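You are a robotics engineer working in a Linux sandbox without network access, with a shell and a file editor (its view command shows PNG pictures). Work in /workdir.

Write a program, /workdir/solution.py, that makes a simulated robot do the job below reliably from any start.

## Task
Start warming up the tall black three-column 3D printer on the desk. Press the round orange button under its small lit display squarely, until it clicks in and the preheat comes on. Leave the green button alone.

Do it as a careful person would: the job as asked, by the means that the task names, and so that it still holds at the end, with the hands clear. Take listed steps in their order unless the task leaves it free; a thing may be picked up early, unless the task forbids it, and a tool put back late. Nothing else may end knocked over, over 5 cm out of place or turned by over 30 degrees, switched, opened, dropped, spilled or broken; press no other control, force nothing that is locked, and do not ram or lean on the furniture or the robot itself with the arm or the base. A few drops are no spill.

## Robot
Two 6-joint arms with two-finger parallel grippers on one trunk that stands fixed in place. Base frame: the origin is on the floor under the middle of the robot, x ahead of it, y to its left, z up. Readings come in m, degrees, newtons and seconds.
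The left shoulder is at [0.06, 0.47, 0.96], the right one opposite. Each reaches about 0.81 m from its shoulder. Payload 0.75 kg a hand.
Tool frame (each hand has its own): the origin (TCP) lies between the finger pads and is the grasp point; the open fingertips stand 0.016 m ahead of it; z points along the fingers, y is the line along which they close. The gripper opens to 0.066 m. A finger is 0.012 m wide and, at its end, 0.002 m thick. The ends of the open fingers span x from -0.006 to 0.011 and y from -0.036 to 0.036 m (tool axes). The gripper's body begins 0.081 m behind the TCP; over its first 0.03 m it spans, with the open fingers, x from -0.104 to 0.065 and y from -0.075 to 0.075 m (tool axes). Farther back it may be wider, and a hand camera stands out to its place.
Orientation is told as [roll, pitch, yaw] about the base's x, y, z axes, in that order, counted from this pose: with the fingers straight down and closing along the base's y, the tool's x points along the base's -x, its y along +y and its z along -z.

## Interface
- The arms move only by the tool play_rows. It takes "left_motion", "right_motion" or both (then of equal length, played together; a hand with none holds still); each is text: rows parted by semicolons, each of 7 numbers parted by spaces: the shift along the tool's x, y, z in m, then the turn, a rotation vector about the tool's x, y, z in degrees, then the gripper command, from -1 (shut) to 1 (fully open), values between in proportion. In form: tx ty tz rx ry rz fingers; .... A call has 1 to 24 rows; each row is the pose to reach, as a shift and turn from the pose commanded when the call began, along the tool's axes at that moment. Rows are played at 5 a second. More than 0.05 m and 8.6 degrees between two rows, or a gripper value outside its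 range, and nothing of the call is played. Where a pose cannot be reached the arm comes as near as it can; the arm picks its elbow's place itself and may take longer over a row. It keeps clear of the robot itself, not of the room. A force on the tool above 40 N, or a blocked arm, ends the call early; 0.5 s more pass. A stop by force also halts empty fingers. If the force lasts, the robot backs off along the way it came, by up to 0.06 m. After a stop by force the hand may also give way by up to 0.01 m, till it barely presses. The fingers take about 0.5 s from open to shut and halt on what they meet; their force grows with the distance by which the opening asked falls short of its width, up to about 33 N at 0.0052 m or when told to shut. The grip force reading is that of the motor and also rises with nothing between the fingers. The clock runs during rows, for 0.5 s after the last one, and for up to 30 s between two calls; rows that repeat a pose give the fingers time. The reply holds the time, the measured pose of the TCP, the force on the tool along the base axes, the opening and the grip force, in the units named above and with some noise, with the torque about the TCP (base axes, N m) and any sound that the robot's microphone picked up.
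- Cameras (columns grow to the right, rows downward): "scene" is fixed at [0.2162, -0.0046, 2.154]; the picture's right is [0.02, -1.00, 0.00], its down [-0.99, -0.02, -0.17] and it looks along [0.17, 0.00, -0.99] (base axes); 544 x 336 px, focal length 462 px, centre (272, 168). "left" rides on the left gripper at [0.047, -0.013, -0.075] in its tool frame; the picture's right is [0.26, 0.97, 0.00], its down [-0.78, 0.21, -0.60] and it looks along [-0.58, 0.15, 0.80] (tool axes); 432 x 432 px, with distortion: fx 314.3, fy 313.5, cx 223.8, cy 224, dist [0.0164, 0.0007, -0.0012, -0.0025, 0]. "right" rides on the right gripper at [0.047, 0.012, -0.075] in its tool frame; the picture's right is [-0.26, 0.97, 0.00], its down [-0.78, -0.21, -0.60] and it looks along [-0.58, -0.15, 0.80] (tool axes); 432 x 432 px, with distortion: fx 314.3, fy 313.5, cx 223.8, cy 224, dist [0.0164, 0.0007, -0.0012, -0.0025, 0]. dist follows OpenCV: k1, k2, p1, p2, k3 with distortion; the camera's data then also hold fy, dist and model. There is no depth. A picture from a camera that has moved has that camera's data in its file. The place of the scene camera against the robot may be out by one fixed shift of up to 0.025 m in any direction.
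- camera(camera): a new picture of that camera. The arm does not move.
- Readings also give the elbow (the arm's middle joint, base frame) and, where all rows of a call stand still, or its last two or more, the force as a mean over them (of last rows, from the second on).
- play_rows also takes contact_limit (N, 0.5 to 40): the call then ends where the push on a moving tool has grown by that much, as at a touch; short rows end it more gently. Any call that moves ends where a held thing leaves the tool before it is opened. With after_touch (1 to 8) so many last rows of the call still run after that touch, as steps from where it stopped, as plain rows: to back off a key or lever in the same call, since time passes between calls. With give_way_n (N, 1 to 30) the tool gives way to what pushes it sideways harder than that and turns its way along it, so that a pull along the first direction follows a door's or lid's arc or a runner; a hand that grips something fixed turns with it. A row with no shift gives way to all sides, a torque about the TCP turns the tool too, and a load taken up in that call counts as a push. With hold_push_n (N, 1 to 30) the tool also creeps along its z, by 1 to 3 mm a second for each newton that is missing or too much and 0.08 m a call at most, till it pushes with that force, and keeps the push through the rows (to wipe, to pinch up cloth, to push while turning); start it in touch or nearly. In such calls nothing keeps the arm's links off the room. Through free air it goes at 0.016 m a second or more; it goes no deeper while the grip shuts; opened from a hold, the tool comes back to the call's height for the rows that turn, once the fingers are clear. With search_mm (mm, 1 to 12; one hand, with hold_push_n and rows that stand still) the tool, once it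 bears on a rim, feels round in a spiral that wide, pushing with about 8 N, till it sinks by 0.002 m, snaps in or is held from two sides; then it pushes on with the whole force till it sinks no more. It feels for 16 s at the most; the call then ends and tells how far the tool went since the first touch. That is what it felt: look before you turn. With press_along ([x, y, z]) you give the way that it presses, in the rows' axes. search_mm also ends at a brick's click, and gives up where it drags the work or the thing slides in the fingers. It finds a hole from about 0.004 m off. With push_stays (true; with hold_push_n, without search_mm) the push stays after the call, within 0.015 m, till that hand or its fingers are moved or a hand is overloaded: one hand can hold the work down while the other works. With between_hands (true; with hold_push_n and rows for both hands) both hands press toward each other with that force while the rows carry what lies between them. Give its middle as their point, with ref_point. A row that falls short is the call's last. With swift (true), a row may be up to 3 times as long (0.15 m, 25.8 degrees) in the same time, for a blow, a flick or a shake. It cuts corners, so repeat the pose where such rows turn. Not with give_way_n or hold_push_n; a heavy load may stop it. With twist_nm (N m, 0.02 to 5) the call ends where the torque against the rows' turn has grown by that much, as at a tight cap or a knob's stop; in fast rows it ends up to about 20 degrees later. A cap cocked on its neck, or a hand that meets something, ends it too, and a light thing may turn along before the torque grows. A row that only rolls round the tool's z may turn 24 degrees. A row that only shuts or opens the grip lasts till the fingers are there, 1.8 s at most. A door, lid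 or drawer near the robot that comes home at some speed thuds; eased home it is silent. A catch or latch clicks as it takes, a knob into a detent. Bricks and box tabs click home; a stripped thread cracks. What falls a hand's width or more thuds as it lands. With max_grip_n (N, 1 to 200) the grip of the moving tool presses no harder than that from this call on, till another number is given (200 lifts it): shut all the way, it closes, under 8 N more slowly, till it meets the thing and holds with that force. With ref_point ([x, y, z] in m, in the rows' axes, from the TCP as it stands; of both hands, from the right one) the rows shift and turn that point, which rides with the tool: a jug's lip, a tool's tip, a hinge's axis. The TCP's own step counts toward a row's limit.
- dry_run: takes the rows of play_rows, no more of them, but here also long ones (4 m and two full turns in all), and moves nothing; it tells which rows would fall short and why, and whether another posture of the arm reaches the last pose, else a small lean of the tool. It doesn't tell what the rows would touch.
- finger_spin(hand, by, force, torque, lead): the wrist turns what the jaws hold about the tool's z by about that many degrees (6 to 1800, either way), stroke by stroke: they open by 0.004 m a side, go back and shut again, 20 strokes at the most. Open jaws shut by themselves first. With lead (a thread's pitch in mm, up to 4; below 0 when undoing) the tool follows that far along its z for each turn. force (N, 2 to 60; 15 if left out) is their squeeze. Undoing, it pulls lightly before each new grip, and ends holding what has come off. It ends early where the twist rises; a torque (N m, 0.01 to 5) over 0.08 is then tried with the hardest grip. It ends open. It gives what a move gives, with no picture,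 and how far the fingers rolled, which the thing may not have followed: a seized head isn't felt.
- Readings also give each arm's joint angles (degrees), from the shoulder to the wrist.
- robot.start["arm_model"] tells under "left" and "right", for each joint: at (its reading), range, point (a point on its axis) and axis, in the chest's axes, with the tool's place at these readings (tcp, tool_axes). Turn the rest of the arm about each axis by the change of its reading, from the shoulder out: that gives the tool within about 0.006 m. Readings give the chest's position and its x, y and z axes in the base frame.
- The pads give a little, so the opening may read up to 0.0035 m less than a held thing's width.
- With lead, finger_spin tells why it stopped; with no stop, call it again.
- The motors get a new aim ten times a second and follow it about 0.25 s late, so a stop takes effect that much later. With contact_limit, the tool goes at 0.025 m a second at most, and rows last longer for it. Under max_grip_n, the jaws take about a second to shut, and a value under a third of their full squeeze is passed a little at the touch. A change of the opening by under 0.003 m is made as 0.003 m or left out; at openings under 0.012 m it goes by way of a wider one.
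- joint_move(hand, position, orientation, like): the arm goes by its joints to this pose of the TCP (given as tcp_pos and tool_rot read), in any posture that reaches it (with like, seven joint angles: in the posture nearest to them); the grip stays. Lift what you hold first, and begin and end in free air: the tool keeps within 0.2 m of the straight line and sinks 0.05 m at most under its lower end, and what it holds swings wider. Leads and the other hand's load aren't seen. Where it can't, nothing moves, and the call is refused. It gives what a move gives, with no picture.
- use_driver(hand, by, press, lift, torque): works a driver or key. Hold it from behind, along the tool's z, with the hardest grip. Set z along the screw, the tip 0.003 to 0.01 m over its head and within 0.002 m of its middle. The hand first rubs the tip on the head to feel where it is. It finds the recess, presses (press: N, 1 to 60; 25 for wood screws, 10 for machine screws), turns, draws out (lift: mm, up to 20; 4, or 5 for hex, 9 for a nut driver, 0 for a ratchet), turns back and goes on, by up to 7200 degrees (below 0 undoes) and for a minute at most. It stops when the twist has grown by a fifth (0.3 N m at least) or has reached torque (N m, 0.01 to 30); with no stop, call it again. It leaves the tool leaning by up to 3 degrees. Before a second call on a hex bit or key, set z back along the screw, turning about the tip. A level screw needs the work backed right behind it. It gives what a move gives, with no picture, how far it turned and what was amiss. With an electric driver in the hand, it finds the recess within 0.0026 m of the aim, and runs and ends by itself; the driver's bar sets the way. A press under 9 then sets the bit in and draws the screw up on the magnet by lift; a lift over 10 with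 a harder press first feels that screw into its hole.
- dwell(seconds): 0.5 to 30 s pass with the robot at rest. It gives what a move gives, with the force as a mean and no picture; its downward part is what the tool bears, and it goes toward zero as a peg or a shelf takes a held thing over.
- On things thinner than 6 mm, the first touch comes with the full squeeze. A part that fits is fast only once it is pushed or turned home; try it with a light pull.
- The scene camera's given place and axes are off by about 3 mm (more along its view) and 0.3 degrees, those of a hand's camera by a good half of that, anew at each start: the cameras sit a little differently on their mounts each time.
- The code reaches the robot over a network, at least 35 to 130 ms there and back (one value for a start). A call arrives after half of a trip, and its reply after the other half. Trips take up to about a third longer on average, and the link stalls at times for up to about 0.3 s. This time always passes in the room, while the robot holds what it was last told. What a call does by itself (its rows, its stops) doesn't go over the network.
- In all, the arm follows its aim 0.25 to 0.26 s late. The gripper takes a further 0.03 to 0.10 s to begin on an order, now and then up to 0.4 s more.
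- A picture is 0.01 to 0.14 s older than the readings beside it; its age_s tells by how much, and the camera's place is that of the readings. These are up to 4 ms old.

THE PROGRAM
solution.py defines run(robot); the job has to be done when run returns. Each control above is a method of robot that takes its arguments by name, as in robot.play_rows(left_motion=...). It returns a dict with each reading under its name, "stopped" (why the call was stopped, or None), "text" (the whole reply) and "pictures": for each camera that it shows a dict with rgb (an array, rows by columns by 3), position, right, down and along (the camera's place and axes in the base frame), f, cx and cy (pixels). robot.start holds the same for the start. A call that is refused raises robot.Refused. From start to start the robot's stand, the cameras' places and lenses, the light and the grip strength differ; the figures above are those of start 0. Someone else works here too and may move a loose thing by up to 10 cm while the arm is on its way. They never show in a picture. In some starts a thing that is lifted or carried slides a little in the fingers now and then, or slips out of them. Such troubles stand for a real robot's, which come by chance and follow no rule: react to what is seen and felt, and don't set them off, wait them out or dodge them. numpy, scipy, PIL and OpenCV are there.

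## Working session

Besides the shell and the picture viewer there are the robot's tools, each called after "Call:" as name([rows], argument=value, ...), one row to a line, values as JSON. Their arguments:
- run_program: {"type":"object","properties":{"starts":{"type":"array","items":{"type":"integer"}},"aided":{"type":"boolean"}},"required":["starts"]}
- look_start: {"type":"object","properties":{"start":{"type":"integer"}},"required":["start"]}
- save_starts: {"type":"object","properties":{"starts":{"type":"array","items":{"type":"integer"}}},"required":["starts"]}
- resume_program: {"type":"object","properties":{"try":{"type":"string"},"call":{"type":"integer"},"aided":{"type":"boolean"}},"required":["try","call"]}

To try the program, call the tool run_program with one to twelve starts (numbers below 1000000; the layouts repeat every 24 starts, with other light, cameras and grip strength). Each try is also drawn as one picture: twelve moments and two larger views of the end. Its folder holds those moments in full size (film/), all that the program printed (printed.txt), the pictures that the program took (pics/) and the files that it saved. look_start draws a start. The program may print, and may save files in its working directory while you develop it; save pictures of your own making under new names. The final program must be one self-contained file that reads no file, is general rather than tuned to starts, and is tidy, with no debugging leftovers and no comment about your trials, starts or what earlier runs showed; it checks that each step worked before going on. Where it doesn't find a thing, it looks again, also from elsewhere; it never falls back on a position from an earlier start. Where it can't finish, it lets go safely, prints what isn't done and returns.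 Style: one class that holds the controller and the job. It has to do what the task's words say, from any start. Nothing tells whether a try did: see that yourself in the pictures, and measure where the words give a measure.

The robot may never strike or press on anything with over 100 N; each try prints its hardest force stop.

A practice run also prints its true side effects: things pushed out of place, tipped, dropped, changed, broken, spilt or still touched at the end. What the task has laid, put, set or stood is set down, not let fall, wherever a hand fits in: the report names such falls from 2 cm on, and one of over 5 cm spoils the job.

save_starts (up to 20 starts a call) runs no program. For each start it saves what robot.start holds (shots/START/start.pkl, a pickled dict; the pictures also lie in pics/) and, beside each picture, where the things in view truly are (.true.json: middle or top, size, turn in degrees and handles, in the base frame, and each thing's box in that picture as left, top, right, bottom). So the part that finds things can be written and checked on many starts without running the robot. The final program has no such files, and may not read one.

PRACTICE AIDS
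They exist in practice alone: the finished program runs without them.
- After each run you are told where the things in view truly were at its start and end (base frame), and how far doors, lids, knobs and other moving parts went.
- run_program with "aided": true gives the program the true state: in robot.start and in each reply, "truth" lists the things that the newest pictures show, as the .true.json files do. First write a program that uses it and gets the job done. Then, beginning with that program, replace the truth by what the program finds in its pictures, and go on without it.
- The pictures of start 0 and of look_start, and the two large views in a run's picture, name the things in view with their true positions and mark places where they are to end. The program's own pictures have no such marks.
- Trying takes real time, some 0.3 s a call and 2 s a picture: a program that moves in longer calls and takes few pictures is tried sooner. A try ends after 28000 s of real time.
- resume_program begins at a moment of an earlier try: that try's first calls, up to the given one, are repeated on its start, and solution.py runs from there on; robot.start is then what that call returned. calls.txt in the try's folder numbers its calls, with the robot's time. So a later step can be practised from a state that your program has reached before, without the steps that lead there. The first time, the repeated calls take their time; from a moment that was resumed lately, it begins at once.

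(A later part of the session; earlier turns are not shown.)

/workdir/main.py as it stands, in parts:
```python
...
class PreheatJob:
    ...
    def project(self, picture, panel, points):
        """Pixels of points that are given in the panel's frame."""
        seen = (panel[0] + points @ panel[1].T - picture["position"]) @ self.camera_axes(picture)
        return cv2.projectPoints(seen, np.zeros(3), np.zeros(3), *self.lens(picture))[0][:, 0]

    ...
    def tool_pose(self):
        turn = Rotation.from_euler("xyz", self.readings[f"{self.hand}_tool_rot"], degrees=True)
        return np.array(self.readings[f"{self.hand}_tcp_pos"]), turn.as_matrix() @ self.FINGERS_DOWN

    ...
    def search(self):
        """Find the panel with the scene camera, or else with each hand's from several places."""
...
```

```bash
cd /workdir && for d in runs/016_*; do echo $d; grep RES\  $d/log.txt | grep -v PRESS | cut -c5-200; done
```

```text
runs/016_start2
8 4 from [-7.3 -0.1  1.3] to -37.3 2.7s a touch in row 5;  click 0.383 ok
10 3 from [-7.3 -1.6  2.1] to -35.1 3.0s a touch in row 6;  click 0.324 ok
10 4 from [-7.3 -1.1  1.3] to 2.2 2.0s NOTOUCH stopped in row 6 (left hand): the force on the tool passed its click 0.381 ok
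12 4 from [-6.  -1.5  0.6] to -36.2 2.7s a touch in row 5;  click 0.324 ok
8 5 from [-6.  -0.4  0.1] to -36.6 2.6s a touch in row 4;  click 0.383 ok
10 5 from [-7.7  0.4  0.3] to 1.5 1.7s NOTOUCH stopped in row 5 (left hand): the force on the tool passed its click 0.324 ok
8 3 from [-6.7  0.2  2. ] to -35.7 2.8s a touch in row 6;  click 0.383 ok
8 4 from [-5.9 -1.2  1.2] to -36.1 2.7s a touch in row 5;  click 0.324 ok
runs/016_start3
8 4 from [-7.4 -0.5  0.5] to -34.4 2.6s a touch in row 5;  click 0.380 ok
10 3 from [-6.4 -0.2  0.8] to -0.3 2.0s NOTOUCH stopped in row 6 (left hand): the force on the tool passed its click 0.324 ok
10 4 from [-6.1 -1.3 -1.6] to -0.3 1.8s NOTOUCH stopped in row 5 (left hand): the force on the tool passed its click 0.378 ok
12 4 from [-6.5 -1.  -1.5] to 0.8 1.7s NOTOUCH stopped in row 5 (left hand): the force on the tool passed its click 0.324 ok
8 5 from [-6.6 -1.1 -0.7] to -35.5 2.6s a touch in row 4;  click 0.378 ok
10 5 from [-7.1  0.5 -0.1] to 0.3 1.6s NOTOUCH stopped in row 4 (left hand): the force on the tool passed its click 0.321 ok
8 3 from [-9.   0.7  0.6] to -35.7 3.0s a touch in row 6;  click 0.378 ok
8 4 from [-7.7 -0.8 -0. ] to -35.4 2.5s a touch in row 4;  click 0.324 ok
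runs/016_start5
8 4 from [-6.8  1.  -0.4] to -32.7 2.8s a touch in row 5;  click 0.383 ok
10 3 from [-6.3  0.3 -0.1] to -32.0 3.1s a touch in row 7;  click 0.321 ok
10 4 from [-7.3  0.1  0.5] to -30.8 3.0s a touch in row 6;  click 0.380 ok
12 4 from [-5.9  0.8 -0. ] to -30.3 2.9s a touch in row 6;  click 0.321 ok
8 5 from [-7.1  0.7 -0.3] to -30.7 2.8s a touch in row 5;  click 0.378 ok
10 5 from [-7.   0.7  0.1] to -30.7 2.8s a touch in row 5;  click 0.321 ok
8 3 from [-6.7  0.6 -1.3] to -30.6 3.1s a touch in row 7;  click 0.375 ok
8 4 from [-6.7  0.1 -0.7] to -31.1 2.9s a touch in row 6;  click 0.321 ok
runs/016_start6
8 4 from [-7.3 -1.3  0.6] to -32.6 2.9s a touch in row 6;  click 0.375 ok
10 3 from [-7.7 -0.8 -0.3] to -32.4 3.2s a touch in row 7;  click 0.321 ok
10 4 from [-7.2 -0.2  1.6] to -31.6 2.9s a touch in row 6;  click 0.375 ok
12 4 from [-7.  -0.6  1.1] to 4.6 2.0s NOTOUCH stopped in row 6 (left hand): the force on the tool passed its click 0.325 ok
8 5 from [-7.  -1.1  0.1] to -33.6 2.8s a touch in row 5;  click 0.378 ok
10 5 from [-6.8 -0.7 -0.3] to -32.7 2.9s a touch in row 5;  click 0.321 ok
8 3 from [-6.5 -0.7 -0.2] to -32.9 3.1s a touch in row 6;  click 0.378 ok
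8 4 from [-6.6 -0.4  1.1] to -33.3 2.9s a touch in row 6;  click 0.321 ok
runs/016_start7
8 4 from [-5.8 -0.9 -1.1] to -31.0 3.1s a touch in row 6;  click 0.383 ok
10 3 from [-6.4 -0.9 -1.6] to -29.7 3.3s a touch in row 7;  click 0.324 ok
10 4 from [-6.7 -0.2 -0.9] to -29.2 3.1s a touch in row 6;  click 0.383 ok
12 4 from [-6.9  0.1  0.2] to -30.6 3.1s a touch in row 7;  click 0.324 ok
8 5 from [-7.   0.9 -1.3] to -31.3 2.9s a touch in row 5;  click 0.383 ok
10 5 from [-7.8 -1.6  1.1] to -30.5 2.9s a touch in row 5;  click 0.329 ok
8 3 from [-8.2  0.9  1.2] to -30.4 3.3s a touch in row 7;  click 0.383 ok
8 4 from [-7.  -0.1 -1.3] to -28.4 3.1s a touch in row 6;  click 0.324 ok
runs/016_start9
8 4 from [-6.1  0.2 -1.1] to -0.4 1.8s NOTOUCH stopped in row 4 (left hand): the force on the tool passed its click 0.383 ok
10 3 from [-6.8  1.  -0.4] to -0.3 1.9s NOTOUCH stopped in row 5 (left hand): the force on the tool passed its click 0.324 ok
10 4 from [-7.8 -0.7 -1.5] to -0.0 1.8s NOTOUCH stopped in row 5 (left hand): the force on the tool passed its click 0.383 ok
12 4 from [-5.9  0.4 -1.3] to -34.8 2.7s a touch in row 5;  click 0.324 ok
8 5 from [-8.3  0.3  0.4] to 0.3 1.7s NOTOUCH stopped in row 4 (left hand): the force on the tool passed its click 0.383 ok
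10 5 from [-6.8 -1.5 -0.4] to 0.0 1.7s NOTOUCH stopped in row 4 (left hand): the force on the tool passed its click 0.324 ok
8 3 from [-7.2  0.4 -0.6] to -41.8 2.3s a touch in row 2;  NOCLICK 0.321 NOT TOGGLED
8 4 from [-6.3 -0.1 -1.4] to -0.4 1.8s NOTOUCH stopped in row 5 (left hand): the force on the tool passed its click 0.383 ok
```

```bash
cd /workdir && cat > t_tip3.py <<'EOF'
import pickle,numpy as np,cv2,sys
import main
np.set_printoptions(precision=2,suppress=True)
class Rb: start={}
def corner(J,model,chan,inward):
    pic=J.picture;tool=J.tool_pose();cam=(pic['position']-tool[0])@tool[1]
    # resample the picture on the plane of the fingers' ends
    xs=np.arange(-.006,.024,.0001);ys=np.arange(-.03,.03,.0001)
    X,Y=np.meshgrid(xs,ys,indexing='ij')
    pts=np.c_[X.ravel(),Y.ravel(),np.full(X.size,.016)]
    uv=J.project(pic,tool,pts).astype(np.float32).reshape(*X.shape,2)
    im=cv2.GaussianBlur(pic['rgb'][...,chan].astype(np.float32),(0,0),.6)
    rim=cv2.convexHull(J.project(pic,J.panel,model).astype(np.float32))
    disc=cv2.fillConvexPoly(np.zeros(im.shape,np.uint8),np.round(rim).astype(np.int32),1)
    inside=cv2.distanceTransform(disc,cv2.DIST_L2,3)
    f=cv2.remap(im,uv,None,cv2.INTER_LINEAR);ins=cv2.remap(inside,uv,None,cv2.INTER_LINEAR)
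    lo,hi=np.percentile(f[ins>3],[3,0]),0
    v=f[ins>3];lo=np.percentile(v,2);hi=np.median(v[v>2*lo+10])
    m=(ins>3)&(f<(lo+hi)/2)
    x,y=X[m],Y[m]*inward
    i=(x+y).argmax()
    top=x.max()
    rows=[y[np.isclose(x,xx)].max() for xx in np.unique(x) if top-.003<xx<top-.001]
    return np.array([top,np.median(rows)*inward,y[i]*inward]),cam,ins[m][i],m,f
ims=[]
for s in range(8):
    log,c=pickle.load(open(f'runs/012_start{s}/log.pkl','rb'))
    r,p,pan=log[0]
    J=main.PreheatJob(Rb());J.readings=r;J.panel=pan;J.picture=p
    a,cam,ia,ma,fa=corner(J,J.ORANGE,0,1);b,cam,ib,mb,fb=corner(J,J.GREEN,1,-1)
    gap=r['left_finger_gap']
    k=gap/(b[1]-a[1])
    print(s,a*1e3,b*1e3,'gap',gap,'sep %.2f'%((b[1]-a[1])*1e3),'dz %.2f'%((k-1)*(.016-cam[2])*1e3),'contact',np.array(c)*1e3,round(ia),round(ib))
    v=np.maximum(fa,fb);v=np.dstack([v,v,v+100*(ma|mb)]).clip(0,255).astype(np.uint8)[::-1];ims.append(v)
cv2.imwrite('pics/s.png',np.vstack([np.hstack(ims[i:i+2]) for i in range(0,8,2)]))
EOF
python3 t_tip3.py
```

```text
0 [  7.4 -13.4 -13.6] [ 7.3  14.45 14.8 ] gap 0.0281 sep 27.85 dz 0.82 contact [] 20 15
1 [ 10.5 -13.1 -13.2] [10.5 15.3 15.5] gap 0.0281 sep 28.40 dz -0.96 contact [0.96] 13 10
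2 [ 10.3 -15.8 -15.9] [10.3  11.55 11.5 ] gap 0.0282 sep 27.35 dz 2.81 contact [-2.68] 9 10
3 [  6.7 -13.1 -13.5] [ 6.5 14.3 14.3] gap 0.0281 sep 27.40 dz 2.32 contact [-1.94] 21 16
4 [  9.  -13.9 -14.1] [ 9.  14.3 14.4] gap 0.0279 sep 28.20 dz -0.98 contact [] 15 13
5 [  9.4 -13.4 -13.5] [ 9.3 14.9 15.1] gap 0.0281 sep 28.30 dz -0.65 contact [0.97] 15 13
6 [  6.2 -15.5 -15.5] [ 6.1 13.3 13.2] gap 0.0281 sep 28.80 dz -2.22 contact [2.17] 18 20
7 [  9.6 -13.3 -13.5] [ 9.6 15.6 15.8] gap 0.0279 sep 28.90 dz -3.14 contact [2.7] 19 11
```

View /workdir/pics/s.png

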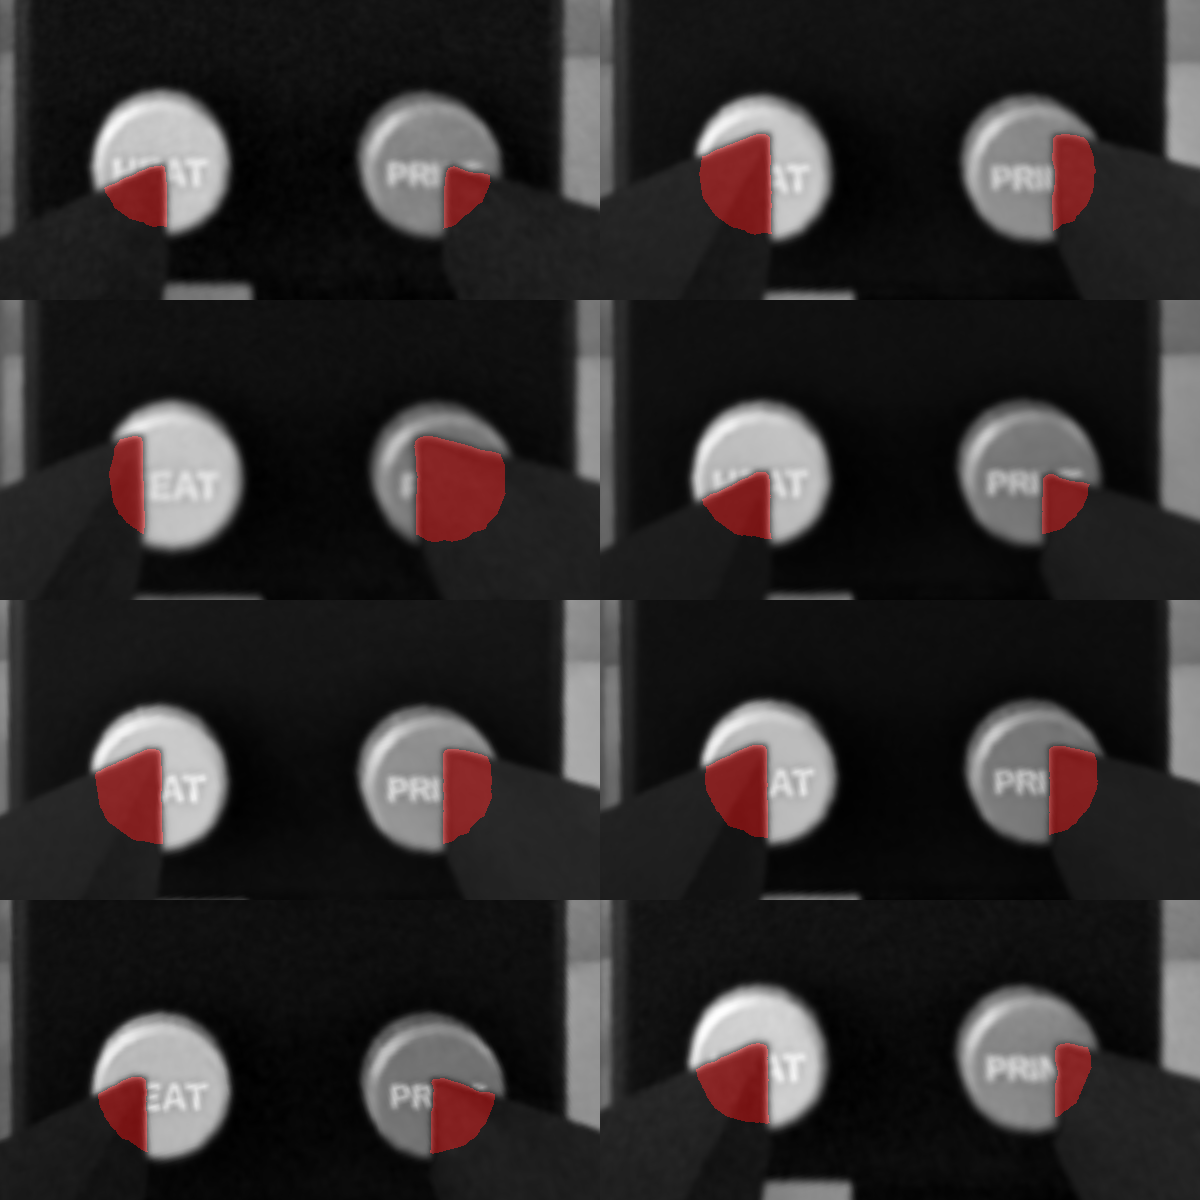

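```bash
cd /workdir && cat > t_drift.py <<'EOF'
import re,numpy as np,glob
np.set_printoptions(precision=2,suppress=True,linewidth=200)
def vec(l,key): return np.array([float(x) for x in re.search(key+r' \[([^\]]*)\]',l).group(1).split()])
for d in sorted(glob.glob('runs/016_*')):
    L=open(d+'/log.txt').read().split('\n');steps=[];cur=[]
    for i,l in enumerate(L):
        if l.startswith(' t') and i+1<len(L) and 'look True' in L[i+1]: cur.append((vec(l,'tip'),vec(L[i+1],'tip')))
        if l.startswith('PRESS'): steps.append(cur[-7:]);cur=[]
    S=np.array(steps);print(d)
    g=np.array([125,95,68,45,28,16,7.]);T=np.c_[-g,.2*np.maximum(g-16,0),.2*np.maximum(g-16,0)]
    for k in range(2,7):
        m=S[:,k,0]-T[k];dr=S[:,k,1]-S[:,k,0]
        print('  ',g[k],'read miss',m.mean(0),'+-',m.std(0),'drift',dr.mean(0),'+-',dr.std(0))
EOF
python3 t_drift.py
```

```text
runs/016_start2
   68.0 read miss [ 0.29  0.6  -0.66] +- [1.16 1.06 1.27] drift [ 1.7  -1.02  4.6 ] +- [0.29 0.49 0.4 ]
   45.0 read miss [ 0.64 -0.43 -0.2 ] +- [0.93 0.78 0.89] drift [ 0.26 -1.62  2.89] +- [0.43 0.48 0.37]
   28.0 read miss [-0.19 -0.59 -0.05] +- [0.81 1.03 0.61] drift [ 0.24 -1.19  2.25] +- [0.24 0.27 0.3 ]
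   16.0 read miss [-0.43 -0.53 -0.45] +- [0.71 0.62 0.64] drift [ 0.39 -0.68  1.33] +- [0.19 0.2  0.27]
   7.0 read miss [ 0.45  0.1  -0.03] +- [0.72 0.61 0.78] drift [-0.23 -0.76  1.09] +- [0.26 0.22 0.21]
runs/016_start3
   68.0 read miss [-0.06 -0.65 -0.16] +- [0.79 1.19 1.29] drift [-0.45 -1.12  0.69] +- [0.22 0.29 0.11]
   45.0 read miss [-0.01  0.45  0.5 ] +- [1.1  0.67 1.55] drift [-0.16 -0.77  0.2 ] +- [0.21 0.16 0.22]
   28.0 read miss [ 0.56 -0.85 -0.11] +- [0.84 0.46 1.08] drift [-0.15 -0.36  0.02] +- [0.18 0.17 0.12]
   16.0 read miss [-0.36 -0.56 -0.01] +- [0.75 1.02 0.64] drift [-0.22 -0.38 -0.1 ] +- [0.11 0.21 0.19]
   7.0 read miss [ 0.09 -0.31 -0.15] +- [0.73 0.59 0.9 ] drift [-0.21 -0.26 -0.08] +- [0.28 0.21 0.16]
runs/016_start5
   68.0 read miss [ 0.29 -0.4  -0.2 ] +- [0.27 0.55 0.84] drift [-0.61  0.91 -1.75] +- [0.29 0.24 0.37]
   45.0 read miss [ 0.63  0.37 -0.21] +- [0.45 0.33 0.67] drift [-0.23  1.07 -1.42] +- [0.21 0.15 0.3 ]
   28.0 read miss [-0.23 -0.46  0.44] +- [0.55 0.53 0.72] drift [ 0.09  0.81 -0.94] +- [0.25 0.09 0.32]
   16.0 read miss [-0.4  -0.7  -0.16] +- [0.21 0.46 0.71] drift [ 0.    0.62 -0.84] +- [0.22 0.16 0.17]
   7.0 read miss [0.41 0.04 0.39] +- [0.31 0.28 0.51] drift [-0.15  0.59 -0.65] +- [0.3  0.11 0.17]
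runs/016_start6
   68.0 read miss [ 0.22 -0.61  0.06] +- [0.19 0.65 0.67] drift [0.4  0.58 1.44] +- [0.25 0.52 0.32]
   45.0 read miss [ 0.39 -0.29 -0.04] +- [0.41 0.47 1.4 ] drift [ 0.05 -0.36  0.97] +- [0.21 0.33 0.34]
   28.0 read miss [-0.14 -0.33  0.32] +- [0.47 0.39 0.92] drift [-0.06 -0.49  0.88] +- [0.21 0.25 0.32]
   16.0 read miss [-0.04 -0.06 -0.04] +- [0.27 0.59 0.58] drift [-0.11 -0.15  0.56] +- [0.21 0.2  0.26]
   7.0 read miss [ 0.31 -0.34 -0.04] +- [0.38 0.35 0.61] drift [-0.35 -0.45  0.51] +- [0.17 0.36 0.19]
runs/016_start7
   68.0 read miss [ 0.14 -0.53  0.39] +- [1.1  0.87 1.13] drift [-0.74  0.31 -1.43] +- [0.41 0.28 0.25]
   45.0 read miss [ 0.25 -0.36 -0.44] +- [0.69 0.32 0.61] drift [-0.31  0.34 -1.26] +- [0.3  0.19 0.23]
   28.0 read miss [-0.12 -0.05 -0.01] +- [0.76 0.5  0.56] drift [-0.33  0.4  -0.85] +- [0.16 0.21 0.34]
   16.0 read miss [-0.22 -0.4   0.01] +- [0.48 0.74 0.66] drift [-0.01  0.26 -0.86] +- [0.21 0.11 0.25]
   7.0 read miss [ 0.21 -0.51  0.24] +- [0.57 0.88 0.93] drift [-0.16  0.28 -0.59] +- [0.33 0.18 0.2 ]
runs/016_start9
   68.0 read miss [-0.25  0.26  3.06] +- [1.59 1.6  6.98] drift [-0.59 -0.13 -0.68] +- [0.67 1.03 0.28]
   45.0 read miss [ 0.19 -0.49  0.34] +- [0.98 0.78 1.11] drift [-0.49  0.1  -0.88] +- [0.36 0.62 0.2 ]
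   28.0 read miss [ 0.35 -0.33  0.24] +- [0.34 0.58 0.68] drift [-0.32  0.26 -0.58] +- [0.23 0.19 0.19]
   16.0 read miss [-0.05 -0.36  0.05] +- [0.55 0.73 0.41] drift [-0.18  0.19 -0.54] +- [0.17 0.19 0.16]
   7.0 read miss [ 0.25 -0.3  -0.19] +- [0.74 0.66 0.48] drift [-0.17  0.36 -0.64] +- [0.3  0.16 0.18]
```

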